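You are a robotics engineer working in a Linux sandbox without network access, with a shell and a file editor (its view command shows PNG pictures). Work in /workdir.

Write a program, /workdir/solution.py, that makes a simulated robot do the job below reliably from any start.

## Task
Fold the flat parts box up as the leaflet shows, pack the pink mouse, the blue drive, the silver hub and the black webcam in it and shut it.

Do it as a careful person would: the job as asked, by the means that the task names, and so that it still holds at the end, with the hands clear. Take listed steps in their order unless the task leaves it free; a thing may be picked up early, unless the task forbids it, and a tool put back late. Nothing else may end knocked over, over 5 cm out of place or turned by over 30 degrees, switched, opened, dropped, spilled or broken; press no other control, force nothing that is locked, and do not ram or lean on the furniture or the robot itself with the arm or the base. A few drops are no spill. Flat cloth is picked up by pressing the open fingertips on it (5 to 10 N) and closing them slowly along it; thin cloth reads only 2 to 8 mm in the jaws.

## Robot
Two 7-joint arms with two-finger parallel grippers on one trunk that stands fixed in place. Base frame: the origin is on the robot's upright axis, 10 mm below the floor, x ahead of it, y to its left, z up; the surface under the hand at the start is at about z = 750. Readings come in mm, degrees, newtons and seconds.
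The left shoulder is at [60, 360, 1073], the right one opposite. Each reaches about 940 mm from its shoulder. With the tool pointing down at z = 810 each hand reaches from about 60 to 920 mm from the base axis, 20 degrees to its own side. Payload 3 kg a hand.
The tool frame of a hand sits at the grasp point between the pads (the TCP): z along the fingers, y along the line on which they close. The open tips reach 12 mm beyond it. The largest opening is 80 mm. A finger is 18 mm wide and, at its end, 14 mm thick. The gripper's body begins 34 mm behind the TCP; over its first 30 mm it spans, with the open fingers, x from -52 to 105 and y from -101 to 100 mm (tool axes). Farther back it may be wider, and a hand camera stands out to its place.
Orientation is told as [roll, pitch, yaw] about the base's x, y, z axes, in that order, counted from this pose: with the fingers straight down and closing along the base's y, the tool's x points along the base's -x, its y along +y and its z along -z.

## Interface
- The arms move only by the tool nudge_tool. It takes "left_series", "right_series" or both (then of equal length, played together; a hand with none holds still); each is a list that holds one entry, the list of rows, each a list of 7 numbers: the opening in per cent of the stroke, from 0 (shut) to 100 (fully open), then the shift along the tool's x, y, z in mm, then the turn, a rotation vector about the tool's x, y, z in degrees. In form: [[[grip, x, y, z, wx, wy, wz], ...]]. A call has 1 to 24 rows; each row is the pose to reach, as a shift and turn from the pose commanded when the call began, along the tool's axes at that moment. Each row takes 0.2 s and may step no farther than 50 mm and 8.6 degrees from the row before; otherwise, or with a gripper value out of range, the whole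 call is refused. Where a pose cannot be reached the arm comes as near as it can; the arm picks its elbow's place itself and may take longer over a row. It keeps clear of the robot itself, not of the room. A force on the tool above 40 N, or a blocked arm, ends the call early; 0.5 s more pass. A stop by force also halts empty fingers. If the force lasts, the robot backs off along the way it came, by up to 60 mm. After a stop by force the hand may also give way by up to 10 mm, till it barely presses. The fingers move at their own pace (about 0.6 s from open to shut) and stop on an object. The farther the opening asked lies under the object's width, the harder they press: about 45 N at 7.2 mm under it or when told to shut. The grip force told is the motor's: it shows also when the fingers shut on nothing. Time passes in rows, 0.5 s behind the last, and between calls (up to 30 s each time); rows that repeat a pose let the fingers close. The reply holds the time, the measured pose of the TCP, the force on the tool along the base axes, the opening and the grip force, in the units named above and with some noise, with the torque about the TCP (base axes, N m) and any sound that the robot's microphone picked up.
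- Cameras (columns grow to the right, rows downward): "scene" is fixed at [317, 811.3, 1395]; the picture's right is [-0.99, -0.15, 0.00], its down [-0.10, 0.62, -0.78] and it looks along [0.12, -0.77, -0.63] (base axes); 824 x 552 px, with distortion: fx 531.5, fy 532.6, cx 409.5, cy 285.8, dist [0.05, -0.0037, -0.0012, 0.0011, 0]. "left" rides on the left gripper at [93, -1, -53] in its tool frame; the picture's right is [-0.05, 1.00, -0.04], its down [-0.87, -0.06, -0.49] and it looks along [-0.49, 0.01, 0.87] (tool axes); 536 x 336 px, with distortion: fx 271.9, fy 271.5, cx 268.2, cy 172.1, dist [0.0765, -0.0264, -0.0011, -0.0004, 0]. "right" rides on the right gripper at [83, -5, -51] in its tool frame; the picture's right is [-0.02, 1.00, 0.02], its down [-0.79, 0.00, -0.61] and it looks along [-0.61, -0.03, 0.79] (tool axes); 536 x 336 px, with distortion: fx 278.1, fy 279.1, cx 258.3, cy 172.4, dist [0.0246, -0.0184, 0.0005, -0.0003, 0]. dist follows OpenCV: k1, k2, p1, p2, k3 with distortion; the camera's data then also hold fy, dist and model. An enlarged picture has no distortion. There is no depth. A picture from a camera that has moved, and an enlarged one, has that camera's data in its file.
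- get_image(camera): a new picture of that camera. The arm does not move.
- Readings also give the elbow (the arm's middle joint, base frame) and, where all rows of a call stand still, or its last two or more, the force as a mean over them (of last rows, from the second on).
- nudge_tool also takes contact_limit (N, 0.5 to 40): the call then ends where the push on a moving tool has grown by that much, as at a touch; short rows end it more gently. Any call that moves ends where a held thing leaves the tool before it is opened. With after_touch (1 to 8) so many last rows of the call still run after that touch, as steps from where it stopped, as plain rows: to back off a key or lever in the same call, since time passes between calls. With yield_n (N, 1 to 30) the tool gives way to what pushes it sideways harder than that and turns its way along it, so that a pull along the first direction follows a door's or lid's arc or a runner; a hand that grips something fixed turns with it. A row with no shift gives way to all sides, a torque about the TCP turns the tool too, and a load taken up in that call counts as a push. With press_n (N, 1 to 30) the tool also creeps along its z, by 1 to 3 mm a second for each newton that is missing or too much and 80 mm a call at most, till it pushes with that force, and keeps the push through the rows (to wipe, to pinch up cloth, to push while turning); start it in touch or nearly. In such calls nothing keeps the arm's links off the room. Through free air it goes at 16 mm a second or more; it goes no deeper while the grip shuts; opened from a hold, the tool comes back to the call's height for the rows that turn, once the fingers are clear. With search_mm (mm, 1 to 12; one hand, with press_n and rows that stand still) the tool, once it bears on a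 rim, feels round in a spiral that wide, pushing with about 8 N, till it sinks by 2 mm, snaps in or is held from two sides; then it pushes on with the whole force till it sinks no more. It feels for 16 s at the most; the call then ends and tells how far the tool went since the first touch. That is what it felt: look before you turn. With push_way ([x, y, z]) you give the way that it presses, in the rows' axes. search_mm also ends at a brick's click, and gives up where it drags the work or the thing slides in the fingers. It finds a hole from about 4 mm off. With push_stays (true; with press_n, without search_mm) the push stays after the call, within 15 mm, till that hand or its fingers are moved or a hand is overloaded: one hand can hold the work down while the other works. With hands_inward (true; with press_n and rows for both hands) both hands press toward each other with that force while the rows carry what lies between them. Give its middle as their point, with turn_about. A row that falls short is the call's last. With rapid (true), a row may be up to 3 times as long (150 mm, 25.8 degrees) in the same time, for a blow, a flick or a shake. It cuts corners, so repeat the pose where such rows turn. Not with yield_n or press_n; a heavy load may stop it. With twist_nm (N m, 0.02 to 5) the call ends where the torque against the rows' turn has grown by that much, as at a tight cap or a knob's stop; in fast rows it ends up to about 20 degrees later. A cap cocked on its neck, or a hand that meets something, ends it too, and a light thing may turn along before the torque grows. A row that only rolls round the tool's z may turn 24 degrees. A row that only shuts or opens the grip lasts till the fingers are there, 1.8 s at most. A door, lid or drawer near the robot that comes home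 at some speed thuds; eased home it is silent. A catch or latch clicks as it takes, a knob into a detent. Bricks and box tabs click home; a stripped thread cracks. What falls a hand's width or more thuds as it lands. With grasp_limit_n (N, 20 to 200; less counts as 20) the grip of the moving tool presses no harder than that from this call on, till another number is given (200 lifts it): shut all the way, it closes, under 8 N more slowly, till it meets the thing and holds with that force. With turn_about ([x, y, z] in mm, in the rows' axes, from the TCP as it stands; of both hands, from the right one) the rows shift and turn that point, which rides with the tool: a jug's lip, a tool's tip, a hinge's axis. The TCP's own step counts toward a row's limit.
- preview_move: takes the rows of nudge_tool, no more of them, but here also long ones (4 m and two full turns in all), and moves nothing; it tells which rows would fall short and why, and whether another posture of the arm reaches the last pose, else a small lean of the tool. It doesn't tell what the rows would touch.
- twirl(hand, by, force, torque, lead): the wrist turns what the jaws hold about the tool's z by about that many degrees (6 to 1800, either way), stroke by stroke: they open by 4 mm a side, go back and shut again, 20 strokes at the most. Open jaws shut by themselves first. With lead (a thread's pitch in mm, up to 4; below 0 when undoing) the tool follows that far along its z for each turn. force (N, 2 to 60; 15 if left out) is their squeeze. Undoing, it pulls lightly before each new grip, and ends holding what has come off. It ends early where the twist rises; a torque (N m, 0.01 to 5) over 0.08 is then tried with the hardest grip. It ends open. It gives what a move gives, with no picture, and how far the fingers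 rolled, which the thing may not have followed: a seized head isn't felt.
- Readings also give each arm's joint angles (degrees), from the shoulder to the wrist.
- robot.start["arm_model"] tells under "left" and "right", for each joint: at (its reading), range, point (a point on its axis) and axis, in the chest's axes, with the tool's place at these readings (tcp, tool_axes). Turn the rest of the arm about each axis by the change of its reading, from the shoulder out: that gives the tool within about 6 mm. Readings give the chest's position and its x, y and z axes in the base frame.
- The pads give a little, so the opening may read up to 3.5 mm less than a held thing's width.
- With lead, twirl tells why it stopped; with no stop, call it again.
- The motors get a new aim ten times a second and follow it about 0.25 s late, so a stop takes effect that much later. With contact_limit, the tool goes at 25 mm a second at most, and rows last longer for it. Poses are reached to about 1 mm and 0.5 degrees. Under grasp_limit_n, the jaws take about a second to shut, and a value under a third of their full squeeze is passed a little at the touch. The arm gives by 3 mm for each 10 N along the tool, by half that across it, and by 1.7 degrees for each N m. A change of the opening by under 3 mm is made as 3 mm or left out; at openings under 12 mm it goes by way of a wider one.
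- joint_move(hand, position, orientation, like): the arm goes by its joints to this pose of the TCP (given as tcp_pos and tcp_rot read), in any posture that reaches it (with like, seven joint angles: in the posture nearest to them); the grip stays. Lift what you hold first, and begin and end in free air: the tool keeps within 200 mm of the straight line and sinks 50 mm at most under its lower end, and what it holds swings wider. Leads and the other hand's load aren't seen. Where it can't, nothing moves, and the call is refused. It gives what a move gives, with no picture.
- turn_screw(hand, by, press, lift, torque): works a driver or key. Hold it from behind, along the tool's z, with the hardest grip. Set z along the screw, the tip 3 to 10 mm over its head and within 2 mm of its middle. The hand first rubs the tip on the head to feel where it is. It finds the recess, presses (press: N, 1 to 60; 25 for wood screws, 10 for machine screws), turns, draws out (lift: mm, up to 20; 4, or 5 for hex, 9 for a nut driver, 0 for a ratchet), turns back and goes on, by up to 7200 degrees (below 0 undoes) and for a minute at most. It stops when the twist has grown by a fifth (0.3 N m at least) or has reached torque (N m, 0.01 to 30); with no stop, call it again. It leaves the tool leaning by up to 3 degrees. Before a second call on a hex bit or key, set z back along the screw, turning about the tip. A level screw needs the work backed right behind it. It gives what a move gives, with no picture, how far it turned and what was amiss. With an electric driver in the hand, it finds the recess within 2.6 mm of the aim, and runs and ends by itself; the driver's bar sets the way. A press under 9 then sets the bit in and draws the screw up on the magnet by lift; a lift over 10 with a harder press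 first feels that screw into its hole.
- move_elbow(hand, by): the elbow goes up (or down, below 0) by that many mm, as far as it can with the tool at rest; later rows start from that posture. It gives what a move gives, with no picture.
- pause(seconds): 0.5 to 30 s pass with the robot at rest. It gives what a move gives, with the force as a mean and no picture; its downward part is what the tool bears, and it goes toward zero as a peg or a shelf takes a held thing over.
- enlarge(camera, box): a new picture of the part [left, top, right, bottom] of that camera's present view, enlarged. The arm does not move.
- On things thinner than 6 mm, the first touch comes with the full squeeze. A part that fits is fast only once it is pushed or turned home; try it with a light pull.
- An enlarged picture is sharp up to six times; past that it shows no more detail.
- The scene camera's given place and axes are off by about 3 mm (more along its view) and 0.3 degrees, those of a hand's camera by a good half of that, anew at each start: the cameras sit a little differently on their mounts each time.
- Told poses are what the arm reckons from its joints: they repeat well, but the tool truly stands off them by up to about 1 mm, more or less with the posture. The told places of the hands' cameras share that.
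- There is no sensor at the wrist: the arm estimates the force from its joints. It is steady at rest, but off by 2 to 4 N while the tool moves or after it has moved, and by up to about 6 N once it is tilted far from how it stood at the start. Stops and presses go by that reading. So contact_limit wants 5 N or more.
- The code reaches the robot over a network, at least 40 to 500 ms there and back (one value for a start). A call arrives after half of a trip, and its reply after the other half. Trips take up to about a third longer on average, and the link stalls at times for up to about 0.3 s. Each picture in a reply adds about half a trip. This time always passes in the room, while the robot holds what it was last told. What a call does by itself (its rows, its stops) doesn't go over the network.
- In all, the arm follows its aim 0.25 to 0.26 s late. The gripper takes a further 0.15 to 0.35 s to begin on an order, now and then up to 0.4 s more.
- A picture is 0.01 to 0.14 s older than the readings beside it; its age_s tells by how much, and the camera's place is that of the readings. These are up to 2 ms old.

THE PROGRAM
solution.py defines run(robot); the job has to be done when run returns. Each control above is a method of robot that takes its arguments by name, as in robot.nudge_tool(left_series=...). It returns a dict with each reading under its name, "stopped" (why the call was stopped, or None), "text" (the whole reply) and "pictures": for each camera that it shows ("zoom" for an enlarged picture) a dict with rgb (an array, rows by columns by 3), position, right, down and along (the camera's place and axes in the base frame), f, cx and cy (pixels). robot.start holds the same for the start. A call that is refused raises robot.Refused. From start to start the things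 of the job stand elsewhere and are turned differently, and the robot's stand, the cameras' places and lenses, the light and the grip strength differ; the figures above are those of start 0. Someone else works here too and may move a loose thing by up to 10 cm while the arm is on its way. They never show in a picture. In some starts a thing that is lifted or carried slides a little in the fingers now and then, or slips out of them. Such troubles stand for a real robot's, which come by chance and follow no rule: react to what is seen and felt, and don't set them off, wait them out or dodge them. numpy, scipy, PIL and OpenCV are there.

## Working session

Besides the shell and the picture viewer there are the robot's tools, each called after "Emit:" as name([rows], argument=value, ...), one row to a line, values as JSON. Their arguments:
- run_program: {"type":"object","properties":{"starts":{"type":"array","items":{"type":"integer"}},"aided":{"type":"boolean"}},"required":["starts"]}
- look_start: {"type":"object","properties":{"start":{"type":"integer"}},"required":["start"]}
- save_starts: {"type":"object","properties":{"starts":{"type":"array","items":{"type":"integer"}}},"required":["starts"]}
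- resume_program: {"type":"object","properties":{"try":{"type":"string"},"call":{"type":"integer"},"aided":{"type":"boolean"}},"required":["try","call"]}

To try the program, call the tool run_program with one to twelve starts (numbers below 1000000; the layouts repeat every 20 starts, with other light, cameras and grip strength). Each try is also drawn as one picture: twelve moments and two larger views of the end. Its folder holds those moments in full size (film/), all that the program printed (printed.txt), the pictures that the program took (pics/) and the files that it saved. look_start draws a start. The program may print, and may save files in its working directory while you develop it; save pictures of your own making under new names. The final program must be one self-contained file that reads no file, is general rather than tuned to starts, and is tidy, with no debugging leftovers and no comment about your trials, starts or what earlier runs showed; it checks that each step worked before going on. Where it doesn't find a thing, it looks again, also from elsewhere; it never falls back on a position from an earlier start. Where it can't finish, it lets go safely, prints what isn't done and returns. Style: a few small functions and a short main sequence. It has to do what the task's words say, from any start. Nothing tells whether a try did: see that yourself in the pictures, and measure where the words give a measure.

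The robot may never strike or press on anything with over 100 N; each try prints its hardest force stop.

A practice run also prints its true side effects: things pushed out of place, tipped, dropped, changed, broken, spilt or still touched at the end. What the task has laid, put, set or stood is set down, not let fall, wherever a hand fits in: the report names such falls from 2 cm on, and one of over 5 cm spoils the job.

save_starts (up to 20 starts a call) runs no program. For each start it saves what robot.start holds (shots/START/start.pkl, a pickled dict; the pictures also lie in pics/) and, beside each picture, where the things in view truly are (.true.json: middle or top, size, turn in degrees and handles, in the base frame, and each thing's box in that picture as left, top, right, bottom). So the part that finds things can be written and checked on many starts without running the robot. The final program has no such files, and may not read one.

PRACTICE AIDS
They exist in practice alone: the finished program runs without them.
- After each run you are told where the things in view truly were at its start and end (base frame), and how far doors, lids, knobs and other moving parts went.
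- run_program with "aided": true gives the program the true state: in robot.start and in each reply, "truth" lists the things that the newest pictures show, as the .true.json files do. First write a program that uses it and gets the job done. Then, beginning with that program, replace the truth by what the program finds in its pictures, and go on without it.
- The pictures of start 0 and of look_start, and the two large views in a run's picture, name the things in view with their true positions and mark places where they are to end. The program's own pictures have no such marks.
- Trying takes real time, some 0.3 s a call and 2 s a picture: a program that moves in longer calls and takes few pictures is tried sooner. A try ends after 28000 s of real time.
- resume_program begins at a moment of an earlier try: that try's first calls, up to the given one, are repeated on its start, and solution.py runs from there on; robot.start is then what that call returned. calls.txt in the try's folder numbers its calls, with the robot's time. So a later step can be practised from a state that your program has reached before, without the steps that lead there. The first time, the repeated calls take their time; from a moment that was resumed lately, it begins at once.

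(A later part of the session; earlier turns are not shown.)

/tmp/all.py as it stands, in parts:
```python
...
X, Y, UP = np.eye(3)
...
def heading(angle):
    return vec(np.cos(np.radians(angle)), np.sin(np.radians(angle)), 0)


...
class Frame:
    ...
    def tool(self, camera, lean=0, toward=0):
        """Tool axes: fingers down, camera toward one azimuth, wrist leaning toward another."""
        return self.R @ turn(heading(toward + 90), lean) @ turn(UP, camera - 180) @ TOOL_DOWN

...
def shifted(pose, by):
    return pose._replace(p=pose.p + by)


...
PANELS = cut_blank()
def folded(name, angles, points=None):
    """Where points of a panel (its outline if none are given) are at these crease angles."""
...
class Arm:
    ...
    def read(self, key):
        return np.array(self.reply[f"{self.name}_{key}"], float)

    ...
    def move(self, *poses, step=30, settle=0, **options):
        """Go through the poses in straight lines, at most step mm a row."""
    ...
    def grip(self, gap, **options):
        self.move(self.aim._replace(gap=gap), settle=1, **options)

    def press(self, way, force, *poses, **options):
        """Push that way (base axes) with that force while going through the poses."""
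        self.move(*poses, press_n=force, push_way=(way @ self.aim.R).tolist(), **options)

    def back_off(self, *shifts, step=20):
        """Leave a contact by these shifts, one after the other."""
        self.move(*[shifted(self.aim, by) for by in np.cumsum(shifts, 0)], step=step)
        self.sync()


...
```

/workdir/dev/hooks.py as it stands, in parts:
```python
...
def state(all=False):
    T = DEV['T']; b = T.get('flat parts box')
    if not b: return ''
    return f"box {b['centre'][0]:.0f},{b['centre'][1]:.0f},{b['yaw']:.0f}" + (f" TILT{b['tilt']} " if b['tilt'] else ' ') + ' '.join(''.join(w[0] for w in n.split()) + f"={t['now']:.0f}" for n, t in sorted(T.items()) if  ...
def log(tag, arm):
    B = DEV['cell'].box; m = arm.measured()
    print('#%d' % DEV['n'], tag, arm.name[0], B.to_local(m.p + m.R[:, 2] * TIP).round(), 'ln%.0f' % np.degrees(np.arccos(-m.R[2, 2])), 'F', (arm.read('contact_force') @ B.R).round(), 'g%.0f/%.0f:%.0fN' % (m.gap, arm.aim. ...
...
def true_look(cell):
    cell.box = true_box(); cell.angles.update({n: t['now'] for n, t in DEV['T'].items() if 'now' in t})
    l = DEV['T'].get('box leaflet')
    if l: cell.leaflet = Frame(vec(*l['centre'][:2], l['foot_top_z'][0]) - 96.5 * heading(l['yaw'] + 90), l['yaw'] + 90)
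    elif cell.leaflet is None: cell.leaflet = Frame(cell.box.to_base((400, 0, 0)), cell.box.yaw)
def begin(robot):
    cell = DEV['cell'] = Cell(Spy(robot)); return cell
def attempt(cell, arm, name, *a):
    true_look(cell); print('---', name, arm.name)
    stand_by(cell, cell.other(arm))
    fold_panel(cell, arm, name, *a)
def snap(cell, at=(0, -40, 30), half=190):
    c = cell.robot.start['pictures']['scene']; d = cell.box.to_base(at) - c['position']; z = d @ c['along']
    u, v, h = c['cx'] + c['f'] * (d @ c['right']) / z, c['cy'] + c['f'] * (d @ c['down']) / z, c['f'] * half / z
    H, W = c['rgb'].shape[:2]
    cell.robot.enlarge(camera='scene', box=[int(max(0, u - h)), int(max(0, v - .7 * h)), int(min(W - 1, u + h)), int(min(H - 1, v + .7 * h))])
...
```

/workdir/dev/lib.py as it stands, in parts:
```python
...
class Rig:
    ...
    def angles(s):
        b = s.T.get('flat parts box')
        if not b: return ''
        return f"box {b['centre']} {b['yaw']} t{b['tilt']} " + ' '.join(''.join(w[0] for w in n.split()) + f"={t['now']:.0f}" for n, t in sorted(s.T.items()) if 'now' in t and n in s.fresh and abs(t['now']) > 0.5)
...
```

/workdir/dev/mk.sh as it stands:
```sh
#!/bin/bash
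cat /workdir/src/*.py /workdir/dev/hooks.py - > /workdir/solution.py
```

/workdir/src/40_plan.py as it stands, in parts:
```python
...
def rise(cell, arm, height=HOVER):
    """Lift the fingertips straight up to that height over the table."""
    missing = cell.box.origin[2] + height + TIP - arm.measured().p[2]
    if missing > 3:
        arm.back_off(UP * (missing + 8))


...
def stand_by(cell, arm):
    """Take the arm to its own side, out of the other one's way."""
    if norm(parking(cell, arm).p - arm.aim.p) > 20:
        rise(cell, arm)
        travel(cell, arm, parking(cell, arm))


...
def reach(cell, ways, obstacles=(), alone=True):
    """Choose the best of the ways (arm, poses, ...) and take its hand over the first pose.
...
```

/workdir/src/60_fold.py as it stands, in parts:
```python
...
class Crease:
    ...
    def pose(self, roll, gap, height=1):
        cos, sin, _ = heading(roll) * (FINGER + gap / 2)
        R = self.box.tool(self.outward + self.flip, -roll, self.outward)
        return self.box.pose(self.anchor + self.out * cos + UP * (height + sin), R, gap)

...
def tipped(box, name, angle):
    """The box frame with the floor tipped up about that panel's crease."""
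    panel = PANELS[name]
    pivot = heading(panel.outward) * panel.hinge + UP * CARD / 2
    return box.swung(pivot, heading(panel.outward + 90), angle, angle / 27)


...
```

Emit:
resume_program(try="077_start5", call=166, aided=true)

```text
start 5: the program ran to its end; ended at 334 s after 22 calls; force stops 0; side effects: none; picture: runs/079_start5/film.png
truly, at the start (base frame, mm): flat parts box middle [512.0, 245.0, 739.0], turned -13.0 degrees; pink mouse middle [396.0, -223.0, 754.0], turned 66.0 degrees; flat parts box inside top [512.0, 247.0, 741.0], turned -13.0 degrees; blue drive middle [602.0, -51.0, 746.0], turned 83.0 degrees; silver hub middle [564.0, -283.0, 747.0], turned -108.0 degrees; black webcam middle [495.0, -42.0, 750.0], turned -64.0 degrees; flat parts box front wall middle [489.0, 143.0, 739.0], turned to -0.0 degrees (shut 90.0, open 0.0); flat parts box wall top middle [484.0, 118.0, 739.0], turned to -0.0 degrees (shut 90.0, open 0.0); flat parts box left side middle [391.0, 272.0, 739.0], turned to -0.0 degrees (shut 90.0, open 0.0); flat parts box left front ear middle [368.0, 168.0, 739.0], turned to -0.0 degrees (shut 90.0, open 0.0); flat parts box inner wall middle [478.0, 93.0, 739.0], turned to 0.0 degrees (shut 90.0, open 0.0); flat parts box back wall middle [535.0, 347.0, 739.0], turned to -0.0 degrees (shut 90.0, open 0.0); flat parts box right side middle [633.0, 218.0, 739.0], turned to 0.0 degrees (shut 90.0, open 0.0); flat parts box right front ear middle [610.0, 114.0, 739.0], turned to -0.0 degrees (shut 90.0, open 0.0); flat parts box left back ear middle [414.0, 373.0, 739.0], turned to 0.0 degrees (shut 90.0, open 0.0); flat parts box right back ear middle [656.0, 319.0, 739.0], turned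 to 0.0 degrees (shut 90.0, open 0.0)
truly, at the end (base frame, mm): flat parts box middle [525.0, 211.0, 739.0], turned -18.0 degrees; pink mouse middle [396.0, -223.0, 754.0], turned 66.0 degrees; blue drive middle [602.0, -51.0, 746.0], turned 83.0 degrees; silver hub middle [564.0, -283.0, 747.0], turned -108.0 degrees; black webcam middle [495.0, -42.0, 750.0], turned -64.0 degrees; flat parts box left lid wing middle [480.0, 442.0, 739.0], turned to 0.4 degrees (shut 90.0, open 0.0); flat parts box lid middle [588.0, 404.0, 739.0], turned to 0.0 degrees (shut 90.0, open 0.0); flat parts box lid flap middle [617.0, 494.0, 740.0], turned to 0.8 degrees (shut 90.0, open 0.0); flat parts box back wall middle [557.0, 310.0, 739.0], turned to -0.0 degrees (shut 90.0, open 0.0); flat parts box left side middle [429.0, 242.0, 762.0], turned to 91.5 degrees (shut 90.0, open 0.0); flat parts box right back ear middle [625.0, 268.0, 762.0], turned to 73.4 degrees (shut 90.0, open 0.0); flat parts box right lid wing middle [697.0, 371.0, 740.0], turned to 1.3 degrees (shut 90.0, open 0.0); flat parts box wall top middle [500.0, 136.0, 785.0], turned to 81.2 degrees (shut 90.0, open 0.0); flat parts box right side middle [621.0, 179.0, 762.0], turned to 89.7 degrees (shut 90.0, open 0.0); flat parts box inner wall middle [501.0, 140.0, 763.0], turned to 97.8 degrees (shut 90.0, open 0.0); flat parts box front wall middle [499.0, 133.0, 762.0], turned to 89.4 degrees (shut 90.0, open 0.0)
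truly, parts that move: flat parts box front wall turns from 90 (shut) to 0 (open) degrees: -0 at the start, -0 to 90.6 on the way, 89.4 at the end; flat parts box wall top turns from 90 (shut) to 0 (open) degrees: -0 at the start, -0 to 97.8 on the way, 81.2 at the end; flat parts box left side turns from 90 (shut) to 0 (open) degrees: -0 at the start, -0 to 91.6 on the way, 91.5 at the end; flat parts box left front ear turns from 90 (shut) to 0 (open) degrees: -0 at the start, -0 to 89.9 on the way, 89.8 at the end; flat parts box inner wall turns from 90 (shut) to 0 (open) degrees: 0 at the start, 0 to 112.7 on the way, 97.8 at the end; flat parts box back wall turns from 90 (shut) to 0 (open) degrees: -0 at the start, -0.7 to 0.3 on the way, -0 at the end; flat parts box right side turns from 90 (shut) to 0 (open) degrees: 0 at the start, 0 to 90.1 on the way, 89.7 at the end; flat parts box right front ear turns from 90 (shut) to 0 (open) degrees: -0 at the start, -0 to -0 on the way, -0 at the end
   #0 stopped in row 3 (right hand): the held thing left the tool; the commanded pose is now the measured one
#5 go r [  1. -70.  17.] ln0 F [0. 1. 4.] g28/28:1N box 525,211,-18 fw=88 iw=52 lbe=70 lfe=90 ls=92 rbe=73 rs=90 wt=97 
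#6 go r [  1. -70.  10.] ln10 F [-1. -5.  9.] g29/28:5N box 526,212,-18 iw=60 
#7 go r [  1. -75.  10.] ln9 F [ -2. -12.  12.] g11/0:39N box 526,215,-19 fw=91 iw=110 wt=70 
#8 go r [  0. -78.  10.] ln5 F [-0. -3.  6.] g10/0:36N box 525,212,-18  
#9 go r [  1. -78.  10.] ln2 F [-1. -0.  6.] g9/0:32N box 525,211,-18  
#10 go r [  0. -78.  10.] ln1 F [2. 1. 4.] g9/0:32N box 524,210,-18  
#11 go r [  0. -78.  10.] ln5 F [4. 6. 4.] g10/0:36N box 524,210,-18 wt=69 
#12 go r [  0. -78.  10.] ln9 F [2. 6. 4.] g11/0:39N box 524,209,-18 iw=112 
#13 go r [  1. -77.   9.] ln13 F [1. 3. 5.] g12/0:39N box 524,209,-18  
#14 go r [  1. -78.   8.] ln0 F [0. 3. 3.] g9/0:33N box 525,210,-18 iw=99 wt=81 
#15 go r [  0. -78.   9.] ln7 F [-0. -3.  5.] g10/0:36N box 525,212,-18  
#16 go r [ -0. -76.   9.] ln0 F [-1. -0.  2.] g30/30:0N box 525,211,-18  
#17 off r [  1. -75.  93.] ln0 F [-1. -1. -0.] g30/30:0N box 525,211,-18  
#21 off l [-125.  209.  240.] ln0 F [-0.  1. -0.] g30/30:0N box 525,211,-18  
box 525,211,-18 bw=-0 f=1 fw=89 iw=98 lbe=70 lfe=90 ls=92 lw=0 l=0 rbe=73 rs=90 rw=1 wt=81
```

```bash
cd /workdir
cat >> src/60_fold.py <<'E'


def hold_front_wall(cell, x=0):
    box = cell.box
    ways = [(cell.right, [box.pose((x, -78, 24), box.tool(camera), 30)]) for camera in (0, 180)]
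    arm, (grip,) = reach(cell, ways)
    arm.move(grip, step=15)
    arm.grip(0, grasp_limit_n=200)
    log('hold', arm)


def overfold_ear(cell, name, to=160):
    box, sign = cell.box, heading(PANELS[PANELS[name].parent].outward)[0]

    def pushing(camera, angle):
        point = folded(name, {PANELS[name].parent: 90, name: angle}, [(sign * 122, 116, -11)])[0]
        return box.pose(point, box.tool(camera), 0)

    ways = [(cell.left, [pushing(camera, angle) for angle in range(to - 110, to + 1, 10)]) for camera in (90, 180, 0)]
    arm, poses = reach(cell, ways, alone=False)
    arm.move(poses[0], step=20)
    arm.move(*poses[1:], step=8); log('ear', arm)
    arm.move(*poses[:1:-1], step=8); log('back', arm)
    rise(cell, arm)
E
dev/mk.sh <<'E'
def run(robot):
    cell = begin(robot)
    true_look(cell); box = cell.box; L, R = cell.arms
    try:
        arm, (top,) = reach(cell, [(R, [box.pose((0, -77, 50), box.tool(c), 80)]) for c in (-90, 90)])
        R.move(top, step=15); R.move(shifted(top, -3 * UP), step=3); R.press(-UP, 25, settle=12); log('top', R); print(R.reply['text'][-300:])
        rise(cell, R); log('off', R)
        hold_front_wall(cell)
        overfold_ear(cell, 'left back ear'); overfold_ear(cell, 'right back ear')
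        R.grip(30); rise(cell, R)
        attempt(cell, L, 'flap', 0, 90, 160)
        attempt(cell, L, 'right wing', 215, 90, 160)
        attempt(cell, L, 'left wing', 215, -90, 160)
        stand_by(cell, L); print(state(True))
    except Trouble as e:
        print(e)
    snap(cell, (0, 100, 30), 260)
E
```

```text
(no output)
```

Emit:
resume_program(try="079_start5", call=187, aided=true)

```text
start 5: the program ran to its end; ended at 356 s after 15 calls; force stops 0; side effects: sp box front is still touched; sp box inner is still touched; picture: runs/080_start5/film.png
truly, at the start (base frame, mm): flat parts box middle [512.0, 245.0, 739.0], turned -13.0 degrees; pink mouse middle [396.0, -223.0, 754.0], turned 66.0 degrees; flat parts box inside top [512.0, 247.0, 741.0], turned -13.0 degrees; blue drive middle [602.0, -51.0, 746.0], turned 83.0 degrees; silver hub middle [564.0, -283.0, 747.0], turned -108.0 degrees; black webcam middle [495.0, -42.0, 750.0], turned -64.0 degrees; flat parts box front wall middle [489.0, 143.0, 739.0], turned to -0.0 degrees (shut 90.0, open 0.0); flat parts box wall top middle [484.0, 118.0, 739.0], turned to -0.0 degrees (shut 90.0, open 0.0); flat parts box left side middle [391.0, 272.0, 739.0], turned to -0.0 degrees (shut 90.0, open 0.0); flat parts box left front ear middle [368.0, 168.0, 739.0], turned to -0.0 degrees (shut 90.0, open 0.0); flat parts box inner wall middle [478.0, 93.0, 739.0], turned to 0.0 degrees (shut 90.0, open 0.0); flat parts box back wall middle [535.0, 347.0, 739.0], turned to -0.0 degrees (shut 90.0, open 0.0); flat parts box right side middle [633.0, 218.0, 739.0], turned to 0.0 degrees (shut 90.0, open 0.0); flat parts box right front ear middle [610.0, 114.0, 739.0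], turned to -0.0 degrees (shut 90.0, open 0.0); flat parts box left back ear middle [414.0, 373.0, 739.0], turned to 0.0 degrees (shut 90.0, open 0.0); flat parts box right back ear middle [656.0, 319.0, 739.0], turned to 0.0 degrees (shut 90.0, open 0.0)
truly, at the end (base frame, mm): flat parts box middle [525.0, 212.0, 739.0], turned -18.0 degrees; flat parts box inside top [525.0, 213.0, 741.0], turned -18.0 degrees; blue drive middle [602.0, -51.0, 746.0], turned 83.0 degrees; silver hub middle [564.0, -283.0, 747.0], turned -108.0 degrees; flat parts box wall top middle [501.0, 137.0, 784.0], turned to 89.0 degrees (shut 90.0, open 0.0); flat parts box inner wall middle [502.0, 140.0, 762.0], turned to 91.6 degrees (shut 90.0, open 0.0); flat parts box front wall middle [500.0, 134.0, 762.0], turned to 89.5 degrees (shut 90.0, open 0.0); flat parts box right front ear middle [570.0, 114.0, 762.0], turned to 89.6 degrees (shut 90.0, open 0.0); flat parts box right side middle [621.0, 180.0, 762.0], turned to 89.7 degrees (shut 90.0, open 0.0); flat parts box left side middle [429.0, 243.0, 762.0], turned to 91.5 degrees (shut 90.0, open 0.0); flat parts box right back ear middle [625.0, 269.0, 762.0], turned to 73.4 degrees (shut 90.0, open 0.0); flat parts box left back ear middle [478.0, 318.0, 761.0], turned to 70.0 degrees (shut 90.0, open 0.0); flat parts box back wall middle [557.0, 311.0, 739.0], turned to -0.0 degrees (shut 90.0, open 0.0); flat parts box left lid wing middle [480.0, 443.0, 739.0], turned to 0.4 degrees (shut 90.0, open 0.0); flat parts box lid middle [588.0, 405.0, 739.0], turned to 0.0 degrees (shut 90.0, open 0.0); flat parts box lid flap middle [617.0, 495.0, 740.0], turned to 0.8 degrees (shut 90.0, open 0.0)
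truly, parts that move: flat parts box front wall turns from 90 (shut) to 0 (open) degrees: -0 at the start, -0 to 90.6 on the way, 89.5 at the end; flat parts box wall top turns from 90 (shut) to 0 (open) degrees: -0 at the start, -0 to 97.8 on the way, 89 at the end; flat parts box left side turns from 90 (shut) to 0 (open) degrees: -0 at the start, -0 to 91.6 on the way, 91.5 at the end; flat parts box left front ear turns from 90 (shut) to 0 (open) degrees: -0 at the start, -0 to 89.9 on the way, 89.6 at the end; flat parts box inner wall turns from 90 (shut) to 0 (open) degrees: 0 at the start, 0 to 112.7 on the way, 91.6 at the end; flat parts box back wall turns from 90 (shut) to 0 (open) degrees: -0 at the start, -0.7 to 0.3 on the way, -0 at the end; flat parts box right side turns from 90 (shut) to 0 (open) degrees: 0 at the start, 0 to 90.1 on the way, 89.7 at the end; flat parts box right front ear turns from 90 (shut) to 0 (open) degrees: -0 at the start, -0 to 89.6 on the way, 89.6 at the end
reach [20. 18.] 0.0
#9 top r [ -0. -75.  48.] ln0 F [-6. -8. 26.] g80/80:1N box 525,211,-18 fw=89 iw=90 lbe=70 lfe=90 ls=92 rbe=73 rs=90 wt=89 
ight_grip_force: 0.6
right_joint angles: [47.1, 42.2, 1.5, 99.0, -1.4, 38.5, -22.7]
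right_elbow: [245.0, -158.1, 1251.9]
right joints allow a turn about the tool's z of: [170.0, -210.0]
chest position: [-0.6, -0.1, 1072.9]
chest axes: [[1.0, 0.0, 0.0006], [0.0, 1.0, 0.0003], [-0.0006, -0.0003, 1.0]]
#10 off r [  0. -77.  79.] ln0 F [-0.  0.  0.] g79/80:0N box 525,211,-18  
reach [20. 20.] 0.0
#14 hold r [  1. -78.  24.] ln0 F [ 2. -0.  1.] g10/0:39N box 525,211,-18 iw=92 
reach [-inf -inf -inf] 0.0
  why l sw0 j4@0:22 room@12:130 other@12:-41 dq12 | sw-30 j4@0:22 room@6:130 other@12:-41 dq17 | sw30 j4@0:22 room@5:130 other@12:-41 dq17 free inf
  why l sw0 j4@0:22 room@10:130 other@7:-28 dq12 | sw-30 j4@0:22 room@7:130 other@7:-28 dq17 | sw30 j4@0:22 room@5:130 other@7:-28 dq17 free inf
  why l sw0 j7@0:13 room@2:130 other@7:-28 dq12 | sw-30 j7@1:3 room@5:130 other@7:-28 dq17 | sw30 j7@0:21 room@4:130 other@7:-28 dq17 free inf
no hand finds room
```

```bash
cd /workdir
dev/mk.sh <<'E'
def run(robot):
    cell = begin(robot)
    true_look(cell); box = cell.box; L, R = cell.arms
    try:
        R.grip(30); rise(cell, R)
        hold_front_wall(cell, 80)
        overfold_ear(cell, 'left back ear')
        R.grip(30); rise(cell, R)
        hold_front_wall(cell, -80)
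        overfold_ear(cell, 'right back ear')
        R.grip(30); rise(cell, R)
        attempt(cell, L, 'flap', 0, 90, 160)
        attempt(cell, L, 'right wing', 215, 90, 160)
        attempt(cell, L, 'left wing', 215, -90, 160)
        stand_by(cell, L); print(state(True))
    except Trouble as e:
        print(e)
    snap(cell, (0, 100, 30), 260)
E
```

```text
(no output)
```

Emit:
resume_program(try="080_start5", call=201, aided=true)

```text
start 5: the program ran to its end; ended at 613 s after 167 calls; force stops 0; side effects: none; picture: runs/081_start5/film.png
truly, at the start (base frame, mm): flat parts box middle [512.0, 245.0, 739.0], turned -13.0 degrees; pink mouse middle [396.0, -223.0, 754.0], turned 66.0 degrees; flat parts box inside top [512.0, 247.0, 741.0], turned -13.0 degrees; blue drive middle [602.0, -51.0, 746.0], turned 83.0 degrees; silver hub middle [564.0, -283.0, 747.0], turned -108.0 degrees; black webcam middle [495.0, -42.0, 750.0], turned -64.0 degrees; flat parts box front wall middle [489.0, 143.0, 739.0], turned to -0.0 degrees (shut 90.0, open 0.0); flat parts box wall top middle [484.0, 118.0, 739.0], turned to -0.0 degrees (shut 90.0, open 0.0); flat parts box left side middle [391.0, 272.0, 739.0], turned to -0.0 degrees (shut 90.0, open 0.0); flat parts box left front ear middle [368.0, 168.0, 739.0], turned to -0.0 degrees (shut 90.0, open 0.0); flat parts box inner wall middle [478.0, 93.0, 739.0], turned to 0.0 degrees (shut 90.0, open 0.0); flat parts box back wall middle [535.0, 347.0, 739.0], turned to -0.0 degrees (shut 90.0, open 0.0); flat parts box right side middle [633.0, 218.0, 739.0], turned to 0.0 degrees (shut 90.0, open 0.0); flat parts box right front ear middle [610.0, 114.0, 739.0], turned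 to -0.0 degrees (shut 90.0, open 0.0); flat parts box left back ear middle [414.0, 373.0, 739.0], turned to 0.0 degrees (shut 90.0, open 0.0); flat parts box right back ear middle [656.0, 319.0, 739.0], turned to 0.0 degrees (shut 90.0, open 0.0)
truly, at the end (base frame, mm): flat parts box middle [492.0, 124.0, 739.0], turned -18.0 degrees; pink mouse middle [396.0, -223.0, 754.0], turned 66.0 degrees; blue drive middle [602.0, -51.0, 746.0], turned 83.0 degrees; silver hub middle [564.0, -283.0, 747.0], turned -108.0 degrees; black webcam middle [495.0, -42.0, 750.0], turned -64.0 degrees; flat parts box left lid wing middle [464.0, 350.0, 757.0], turned to 86.9 degrees (shut 90.0, open 0.0); flat parts box lid flap middle [580.0, 389.0, 758.0], turned to 90.3 degrees (shut 90.0, open 0.0); flat parts box lid middle [556.0, 317.0, 739.0], turned to 0.0 degrees (shut 90.0, open 0.0); flat parts box left back ear middle [446.0, 225.0, 761.0], turned to 83.4 degrees (shut 90.0, open 0.0); flat parts box right lid wing middle [650.0, 289.0, 756.0], turned to 85.2 degrees (shut 90.0, open 0.0); flat parts box back wall middle [525.0, 223.0, 739.0], turned to -0.0 degrees (shut 90.0, open 0.0); flat parts box right back ear middle [590.0, 177.0, 762.0], turned to 83.5 degrees (shut 90.0, open 0.0); flat parts box left side middle [397.0, 155.0, 762.0], turned to 91.5 degrees (shut 90.0, open 0.0); flat parts box right side middle [589.0, 92.0, 762.0], turned to 89.5 degrees (shut 90.0, open 0.0); flat parts box wall top middle [468.0, 49.0, 785.0], turned to 85.4 degrees (shut 90.0, open 0.0)
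truly, parts that move: flat parts box front wall turns from 90 (shut) to 0 (open) degrees: -0 at the start, -0 to 90.7 on the way, 89.4 at the end; flat parts box wall top turns from 90 (shut) to 0 (open) degrees: -0 at the start, -0 to 89.3 on the way, 85.4 at the end; flat parts box left side turns from 90 (shut) to 0 (open) degrees: -0 at the start, -0 to 91.5 on the way, 91.5 at the end; flat parts box left front ear turns from 90 (shut) to 0 (open) degrees: -0 at the start, -0 to -0 on the way, -0 at the end; flat parts box inner wall turns from 90 (shut) to 0 (open) degrees: 0 at the start, 0 to 97.8 on the way, 93.7 at the end; flat parts box back wall turns from 90 (shut) to 0 (open) degrees: -0 at the start, -0.2 to 0.1 on the way, -0 at the end; flat parts box right side turns from 90 (shut) to 0 (open) degrees: 0 at the start, 0 to 89.7 on the way, 89.5 at the end; flat parts box right front ear turns from 90 (shut) to 0 (open) degrees: -0 at the start, -0 to 90.2 on the way, 89.6 at the end
=161 
#14 back l [-71. 104.  22.] ln0 F [ 1. -2. -0.] g0/0:30N box 525,212,-18 lbe=84 
reach [20. 20.] 0.0
#21 hold r [-80. -78.  24.] ln0 F [ 1. -0.  1.] g10/0:39N box 525,212,-18  
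reach [ 2.  7. 10.] 0.0
#24 ear l [77. 48. 22.] ln0 F [-2.  1.  0.] g0/0:31N box 525,212,-18 rbe=162 
#25 back l [ 70. 103.  22.] ln0 F [-2. -1.  0.] g0/0:30N box 525,212,-18 rbe=84 
--- flap left
#44 lifted 1 h0 l [  1. 278.  15.] ln19 F [-10.   3.  29.] g62/57:17N box 526,213,-18 f=44 wt=85 
#47  off l [ -0. 284.  25.] ln20 F [-1. -1. -0.] g80/80:0N box 525,211,-18 f=18 
#58 lifted -2 h8 l [  2. 272.  18.] ln25 F [-10.  -0.  37.] g54/46:14N box 526,210,-18 f=67 
#65 bent l [  2. 251.  14.] ln26 F [-0.  6. 18.] g25/5:19N box 512,166,-18 f=39 
#67  off l [ -0. 228.  51.] ln26 F [-1. -0.  0.] g80/80:0N box 507,158,-18  
#80 lifted -13 h16 l [  2. 259.  11.] ln25 F [-4.  3. 24.] g23/24:0N box 508,161,-18 f=134 
#84 bent l [  2. 251.   9.] ln26 F [-1.  6. 16.] g7/5:23N box 508,160,-18 f=163 
   #85 stopped in row 2 (left hand): the held thing left the tool; the commanded pose is now the measured one
#85 FAIL the left arm: stopped in row 2 l [ -1. 230.  45.] ln26 F [-1. -1. -0.] g6/5:0N box 493,125,-18 f=94 
--- right wing left
#102 lifted 0 h1 l [ 97. 215.  15.] ln19 F [-3. -1. 30.] g62/56:16N box 494,125,-18 f=90 rw=45 
#105  off l [103. 215.  23.] ln20 F [-2.  0. -1.] g80/80:0N box 491,125,-18 rw=19 
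#116 lifted -1 h8 l [ 90. 215.  17.] ln26 F [ 2. -0. 24.] g49/48:0N box 492,125,-18 rw=75 
#124 bent l [ 72. 215.  10.] ln27 F [ 7.  2. 16.] g10/5:22N box 491,125,-18 rw=153 
   #125 stopped in row 2 (left hand): the held thing left the tool; the commanded pose is now the measured one
#125 FAIL the left arm: stopped in row 2 l [ 46. 215.  43.] ln26 F [-1.  2. -1.] g4/5:2N box 452,137,-18 TILT4 rw=103 
--- left wing left
#140 lifted 2 h0 l [-93. 215.  16.] ln19 F [-9. -1. 30.] g62/56:15N box 454,138,-18 lw=50 rw=85 
#143  off l [-102.  215.   26.] ln20 F [-1. -2.  0.] g80/80:0N box 455,137,-18 lw=22 
#153 lifted 1 h10 l [-86. 215.  17.] ln25 F [-8.  1. 24.] g48/48:0N box 455,137,-18 lw=85 
#161 bent l [-68. 215.  10.] ln26 F [-8.  0. 18.] g8/4:20N box 457,136,-18 lw=159 
   #162 stopped in row 2 (left hand): the held thing left the tool; the commanded pose is now the measured one
#162 FAIL the left arm: stopped in row 2 l [-47. 215.  49.] ln26 F [-0. -2. -0.] g5/4:0N box 492,124,-18 lw=94 
box 492,124,-18 bw=-0 f=90 fw=89 iw=94 lbe=83 ls=92 lw=87 l=0 rbe=84 rfe=90 rs=90 rw=85 wt=85
```

```bash
cd /workdir
cat >> src/60_fold.py <<'E'


def raise_back_wall(cell):
    true_look(cell)
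    box, ways = cell.box, []
    for how in product((90, -90), (-40, -25)):
        grip = lambda frame: frame.pose((101.5, -20, 28), frame.tool(*how, 90), 0)
        ways.append((cell.left, [grip(box)._replace(gap=30), *[grip(tipped(box, "back wall", angle)) for angle in range(0, 91, 10)]]))
    arm, poses = reach(cell, ways)
    arm.move(poses[0], step=20)
    arm.grip(0, grasp_limit_n=200)
    log('grip', arm)
    for k in range(1, 11, 2):
        arm.move(*poses[k:k + 2]); log('tipped', arm)
    arm.move(*poses[:0:-1])
    log('back', arm)
    arm.grip(30); rise(cell, arm)


def shut_lid(cell):
    true_look(cell)
    box = cell.box
    hold_front_wall(cell)

    def pushing(camera, wall, lid):
        R = box.tool(camera, 20 * min(1, (180 - wall - lid) / 60), 90)
        centre = folded("lid", {"back wall": wall, "lid": lid}, [(0, 268, -9)])[0]
        return shifted(box.pose(centre, R, 70), 8 * R[:, 2])

    rest = cell.angles['back wall'], cell.angles['lid']
    path = [rest, (50, 5), (70, 8), (88, 12), (89, 30), (88, 50), (84, 70), (82, 82), (82, 88), (86, 88), (90, 87), (90, 90)]
    ways = [(cell.left, [shifted(pushing(camera, *rest), box.R @ Y * 25)] + [pushing(camera, *at) for at in path]) for camera in (90,)]
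    arm, poses = reach(cell, ways, alone=False)
    arm.move(poses[0], step=20)
    for k, pose in enumerate(poses[1:]):
        arm.move(pose, step=12 if k < 6 else 5); log('lid', arm)
        if k == 4:
            cell.right.grip(30); cell.right.back_off(UP * 30, box.R @ Y * -150); stand_by(cell, cell.right)
        if k in (6, 8): snap(cell)
    arm.press(-UP, 15, settle=9); log('press', arm); snap(cell)
    rise(cell, arm, 200); log('off', arm)
    stand_by(cell, arm); snap(cell)
E
dev/mk.sh <<'E'
def run(robot):
    cell = begin(robot)
    true_look(cell); box = cell.box; L, R = cell.arms
    try:
        raise_back_wall(cell)
        shut_lid(cell)
        print(state(True))
    except Trouble as e:
        print(e); snap(cell, (0, 100, 30), 260)
E
```

```text
(no output)
```

Emit:
resume_program(try="081_start5", call=368, aided=true)

```text
start 5: the program ran to its end; ended at 652 s after 22 calls; force stops 0; side effects: sp box front is still touched; sp box inner is still touched; picture: runs/082_start5/film.png
truly, at the start (base frame, mm): flat parts box middle [512.0, 245.0, 739.0], turned -13.0 degrees; pink mouse middle [396.0, -223.0, 754.0], turned 66.0 degrees; flat parts box inside top [512.0, 247.0, 741.0], turned -13.0 degrees; blue drive middle [602.0, -51.0, 746.0], turned 83.0 degrees; silver hub middle [564.0, -283.0, 747.0], turned -108.0 degrees; black webcam middle [495.0, -42.0, 750.0], turned -64.0 degrees; flat parts box front wall middle [489.0, 143.0, 739.0], turned to -0.0 degrees (shut 90.0, open 0.0); flat parts box wall top middle [484.0, 118.0, 739.0], turned to -0.0 degrees (shut 90.0, open 0.0); flat parts box left side middle [391.0, 272.0, 739.0], turned to -0.0 degrees (shut 90.0, open 0.0); flat parts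 box left front ear middle [368.0, 168.0, 739.0], turned to -0.0 degrees (shut 90.0, open 0.0); flat parts box inner wall middle [478.0, 93.0, 739.0], turned to 0.0 degrees (shut 90.0, open 0.0); flat parts box back wall middle [535.0, 347.0, 739.0], turned to -0.0 degrees (shut 90.0, open 0.0); flat parts box right side middle [633.0, 218.0, 739.0], turned to 0.0 degrees (shut 90.0, open 0.0); flat parts box right front ear middle [610.0, 114.0, 739.0], turned to -0.0 degrees (shut 90.0, open 0.0); flat parts box left back ear middle [414.0, 373.0, 739.0], turned to 0.0 degrees (shut 90.0, open 0.0); flat parts box right back ear middle [656.0, 319.0, 739.0], turned to 0.0 degrees (shut 90.0, open 0.0)
truly, at the end (base frame, mm): flat parts box middle [493.0, 125.0, 739.0], turned -18.0 degrees; flat parts box inside top [493.0, 127.0, 741.0], turned -18.0 degrees; blue drive middle [602.0, -51.0, 746.0], turned 83.0 degrees; silver hub middle [564.0, -283.0, 747.0], turned -108.0 degrees; black webcam middle [495.0, -42.0, 750.0], turned -64.0 degrees; flat parts box wall top middle [469.0, 51.0, 785.0], turned to 85.2 degrees (shut 90.0, open 0.0); flat parts box inner wall middle [470.0, 54.0, 763.0], turned to 95.3 degrees (shut 90.0, open 0.0); flat parts box front wall middle [468.0, 48.0, 762.0], turned to 89.5 degrees (shut 90.0, open 0.0); flat parts box right front ear middle [538.0, 28.0, 762.0], turned to 89.6 degrees (shut 90.0, open 0.0); flat parts box left side middle [396.0, 157.0, 762.0], turned to 90.1 degrees (shut 90.0, open 0.0); flat parts box right side middle [590.0, 94.0, 762.0], turned to 89.6 degrees (shut 90.0, open 0.0); flat parts box left back ear middle [445.0, 226.0, 762.0], turned to 84.4 degrees (shut 90.0, open 0.0); flat parts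 box right back ear middle [591.0, 179.0, 762.0], turned to 83.8 degrees (shut 90.0, open 0.0); flat parts box back wall middle [524.0, 222.0, 750.0], turned to 28.4 degrees (shut 90.0, open 0.0); flat parts box lid flap middle [570.0, 362.0, 847.0], turned to 90.2 degrees (shut 90.0, open 0.0); flat parts box left lid wing middle [457.0, 331.0, 813.0], turned to 86.8 degrees (shut 90.0, open 0.0)
truly, parts that move: flat parts box front wall turns from 90 (shut) to 0 (open) degrees: -0 at the start, -0 to 89.5 on the way, 89.5 at the end; flat parts box wall top turns from 90 (shut) to 0 (open) degrees: -0 at the start, -0 to 89 on the way, 85.2 at the end; flat parts box left side turns from 90 (shut) to 0 (open) degrees: -0 at the start, -0 to 91.5 on the way, 90.1 at the end; flat parts box left front ear turns from 90 (shut) to 0 (open) degrees: -0 at the start, -0 to -0 on the way, -0 at the end; flat parts box inner wall turns from 90 (shut) to 0 (open) degrees: 0 at the start, 0 to 95.3 on the way, 95.3 at the end; flat parts box back wall turns from 90 (shut) to 0 (open) degrees: -0 at the start, -0.2 to 83.5 on the way, 28.4 at the end; flat parts box right side turns from 90 (shut) to 0 (open) degrees: 0 at the start, 0 to 89.8 on the way, 89.6 at the end; flat parts box right front ear turns from 90 (shut) to 0 (open) degrees: -0 at the start, -0 to 89.6 on the way, 89.6 at the end
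reach [20. 20. -7. 15.] 0.0
#8 grip l [101. -19.  28.] ln40 F [-1. -1.  0.] g3/0:39N box 492,124,-18 f=90 fw=89 iw=94 lbe=83 ls=92 lw=87 rbe=84 rfe=90 rs=90 rw=85 wt=85 
#9 tipped l [101. -14.  46.] ln31 F [-1. -2.  0.] g3/0:39N box 492,125,-18 TILT9 bw=7 l=3 
#10 tipped l [102.   7.  78.] ln11 F [ 1. -1.  2.] g3/0:39N box 496,134,-18 TILT28 bw=22 l=7 
#11 tipped l [102.  36.  99.] ln10 F [-1.  0.  2.] g3/0:38N box 501,152,-18 TILT47 bw=41 lbe=86 rbe=86 
#12 tipped l [101.  72. 109.] ln30 F [-1.  1.  2.] g3/0:39N box 509,175,-17 TILT68 bw=62 lbe=88 rbe=88 
#13 tipped l [102. 108. 107.] ln50 F [ 0. -0.  3.] g3/0:39N box 517,201,-18 TILT87 bw=84 l=4 rbe=89 
#14 back l [102. -20.  30.] ln40 F [-1.  2.  6.] g3/0:39N box 493,125,-18 TILT1 bw=30 lbe=85 l=-0 rbe=84 
reach [20. 20.] 0.0
#21 hold r [ -0. -78.  24.] ln0 F [ 0.  1. -0.] g10/0:39N box 493,125,-18 iw=95 
reach [-inf] 0.0
  why l sw0 j4@7:35 room@1:162 other@13:-97 dq11 | sw-30 j4@7:36 room@1:162 other@13:-97 dq13 | sw30 j4@7:34 room@2:162 other@13:-97 dq14 free inf
no hand finds room
```

```bash
cd /workdir; python3 - <<'E'
p='/workdir/src/60_fold.py'; s=open(p).read()
s=s.replace('''    box = cell.box
    hold_front_wall(cell)

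    def pushing(camera, wall, lid):''','''    box = cell.box

    def pushing(camera, wall, lid):''')
s=s.replace('''for at in path]) for camera in (90,)]
    arm, poses = reach(cell, ways, alone=False)''','''for at in path]) for camera in (90,)]
    arm, _, poses = reach(cell, [(a, p[:5], p) for a, p in ways], alone=False)''')
s=s.replace("        if k == 4:\n            cell.right.grip(30)","        if k == 4:\n            cell.right.grip(30)")
open(p,'w').write(s)
E
dev/mk.sh <<'E'
def run(robot):
    cell = begin(robot)
    true_look(cell); box = cell.box; L, R = cell.arms
    try:
        shut_lid(cell)
        print(state(True))
    except Trouble as e:
        print(e); snap(cell, (0, 100, 30), 260)
E
```

```text
(no output)
```

Emit:
resume_program(try="082_start5", call=390, aided=true)

```text
start 5: the program ran to its end; ended at 698 s after 30 calls; force stops 0; side effects: sp box hangs over the edge; picture: runs/083_start5/film.png
truly, at the start (base frame, mm): flat parts box middle [512.0, 245.0, 739.0], turned -13.0 degrees; pink mouse middle [396.0, -223.0, 754.0], turned 66.0 degrees; flat parts box inside top [512.0, 247.0, 741.0], turned -13.0 degrees; blue drive middle [602.0, -51.0, 746.0], turned 83.0 degrees; silver hub middle [564.0, -283.0, 747.0], turned -108.0 degrees; black webcam middle [495.0, -42.0, 750.0], turned -64.0 degrees; flat parts box front wall middle [489.0, 143.0, 739.0], turned to -0.0 degrees (shut 90.0, open 0.0); flat parts box wall top middle [484.0, 118.0, 739.0], turned to -0.0 degrees (shut 90.0, open 0.0); flat parts box left side middle [391.0, 272.0, 739.0], turned to -0.0 degrees (shut 90.0, open 0.0); flat parts box left front ear middle [368.0, 168.0, 739.0], turned to -0.0 degrees (shut 90.0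, open 0.0); flat parts box inner wall middle [478.0, 93.0, 739.0], turned to 0.0 degrees (shut 90.0, open 0.0); flat parts box back wall middle [535.0, 347.0, 739.0], turned to -0.0 degrees (shut 90.0, open 0.0); flat parts box right side middle [633.0, 218.0, 739.0], turned to 0.0 degrees (shut 90.0, open 0.0); flat parts box right front ear middle [610.0, 114.0, 739.0], turned to -0.0 degrees (shut 90.0, open 0.0); flat parts box left back ear middle [414.0, 373.0, 739.0], turned to 0.0 degrees (shut 90.0, open 0.0); flat parts box right back ear middle [656.0, 319.0, 739.0], turned to 0.0 degrees (shut 90.0, open 0.0)
truly, at the end (base frame, mm): flat parts box middle [388.0, -193.0, 756.0], turned -18.0 degrees; flat parts box inside top [389.0, -191.0, 757.0], turned -18.0 degrees; blue drive middle [602.0, -51.0, 746.0], turned 83.0 degrees; silver hub middle [564.0, -283.0, 747.0], turned -108.0 degrees; black webcam middle [436.0, -292.0, 750.0], turned -18.0 degrees; flat parts box wall top middle [367.0, -257.0, 816.0], turned to 84.1 degrees (shut 90.0, open 0.0); flat parts box front wall middle [365.0, -265.0, 794.0], turned to 89.4 degrees (shut 90.0, open 0.0); flat parts box inner wall middle [367.0, -258.0, 794.0], turned to 94.9 degrees (shut 90.0, open 0.0); flat parts box right side middle [486.0, -220.0, 778.0], turned to 89.2 degrees (shut 90.0, open 0.0); flat parts box right back ear middle [487.0, -136.0, 762.0], turned to 83.7 degrees (shut 90.0, open 0.0); flat parts box lid flap middle [466.0, 47.0, 842.0], turned to 81.9 degrees (shut 90.0, open 0.0); flat parts box back wall middle [419.0, -96.0, 747.0], turned to 31.9 degrees (shut 90.0, open 0.0); flat parts box left back ear middle [341.0, -90.0, 761.0], turned to 84.8 degrees (shut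 90.0, open 0.0); flat parts box right lid wing middle [539.0, -47.0, 807.0], turned to 85.1 degrees (shut 90.0, open 0.0)
truly, parts that move: flat parts box front wall turns from 90 (shut) to 0 (open) degrees: -0 at the start, -0 to 89.9 on the way, 89.4 at the end; flat parts box wall top turns from 90 (shut) to 0 (open) degrees: -0 at the start, -0 to 85.4 on the way, 84.1 at the end; flat parts box left side turns from 90 (shut) to 0 (open) degrees: -0 at the start, -0 to 90.1 on the way, 90 at the end; flat parts box left front ear turns from 90 (shut) to 0 (open) degrees: -0 at the start, -0 to -0 on the way, -0 at the end; flat parts box inner wall turns from 90 (shut) to 0 (open) degrees: 0 at the start, 0 to 95.6 on the way, 94.9 at the end; flat parts box back wall turns from 90 (shut) to 0 (open) degrees: -0 at the start, -0 to 90.6 on the way, 31.9 at the end; flat parts box right side turns from 90 (shut) to 0 (open) degrees: 0 at the start, 0 to 89.8 on the way, 89.2 at the end; flat parts box right front ear turns from 90 (shut) to 0 (open) degrees: -0 at the start, -0 to 89.6 on the way, 89.6 at the end
reach [20.] 0.0
#8 lid l [ -0. 249.  71.] ln20 F [-2.  1. -1.] g70/70:0N box 493,125,-18 bw=32 f=90 fw=90 iw=96 lbe=84 ls=90 lw=87 rbe=84 rfe=90 rs=90 rw=85 wt=85 
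#9 lid l [ -0. 197. 138.] ln20 F [-1.  2. -1.] g70/70:0N box 493,125,-18 bw=53 l=3 
#10 lid l [ -0. 134. 172.] ln20 F [-1.  2.  0.] g70/70:0N box 493,125,-18 bw=72 l=6 
#11 lid l [  0.  66. 180.] ln20 F [-1.  2.  0.] g70/70:0N box 493,125,-18 bw=90 l=10 
#12 lid l [  1.  23. 169.] ln20 F [0. 9. 1.] g70/70:0N box 493,124,-18 TILT1 f=70 l=26 
#17 lid l [ -0. -17. 141.] ln14 F [-0.  1. -0.] g70/70:0N box 439,-39,-17 bw=59 f=72 lbe=88 l=12 rbe=87 
#18 lid l [ -0. -38. 109.] ln9 F [-1.  2.  2.] g70/70:0N box 415,-110,-18 bw=43 f=99 rbe=85 
#20 lid l [ -0. -46.  87.] ln5 F [-1.  1.  2.] g70/70:0N box 403,-145,-18 bw=34 f=111 lbe=85 l=9 
#21 lid l [ -0. -50.  73.] ln4 F [-1.  1.  2.] g70/70:0N box 397,-162,-18 TILT3 bw=32 f=115 
#23 lid l [ -1. -56.  63.] ln2 F [-1.  1.  2.] g70/70:0N box 392,-178,-18 TILT9 f=108 
#24 lid l [ -0. -59.  56.] ln1 F [-0.  1.  1.] g70/70:0N box 390,-188,-18 TILT13 f=96 rbe=84 
#25 lid l [ -0. -60.  49.] ln0 F [-0.  0.  2.] g70/70:0N box 389,-190,-18 TILT12 f=89 l=7 
#26 press l [ -1. -60.  19.] ln0 F [-1. -0.  2.] g70/70:0N box 386,-200,-18 TILT19  
#28 off l [ -0. -61. 208.] ln0 F [0. 1. 0.] g70/70:0N box 388,-193,-18 TILT11 f=82 
box 388,-193,-18 TILT11 bw=32 f=82 fw=89 iw=95 lbe=85 ls=90 lw=87 l=7 rbe=84 rfe=90 rs=89 rw=85 wt=84
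```

```bash
cd /workdir; python3 - <<'E'
import cv2,glob,numpy as np
fs=sorted(glob.glob('runs/083_start5/film/*.png')); print(fs[:3],len(fs))
ims=[cv2.resize(cv2.imread(f),(640,430)) for f in fs[1:7]]
cv2.imwrite('pics/m.png',np.vstack([np.hstack(ims[:3]),np.hstack(ims[3:])]))
E
```

```text
['runs/083_start5/film/00_613s.png', 'runs/083_start5/film/01_613s.png', 'runs/083_start5/film/02_647s.png'] 12
```

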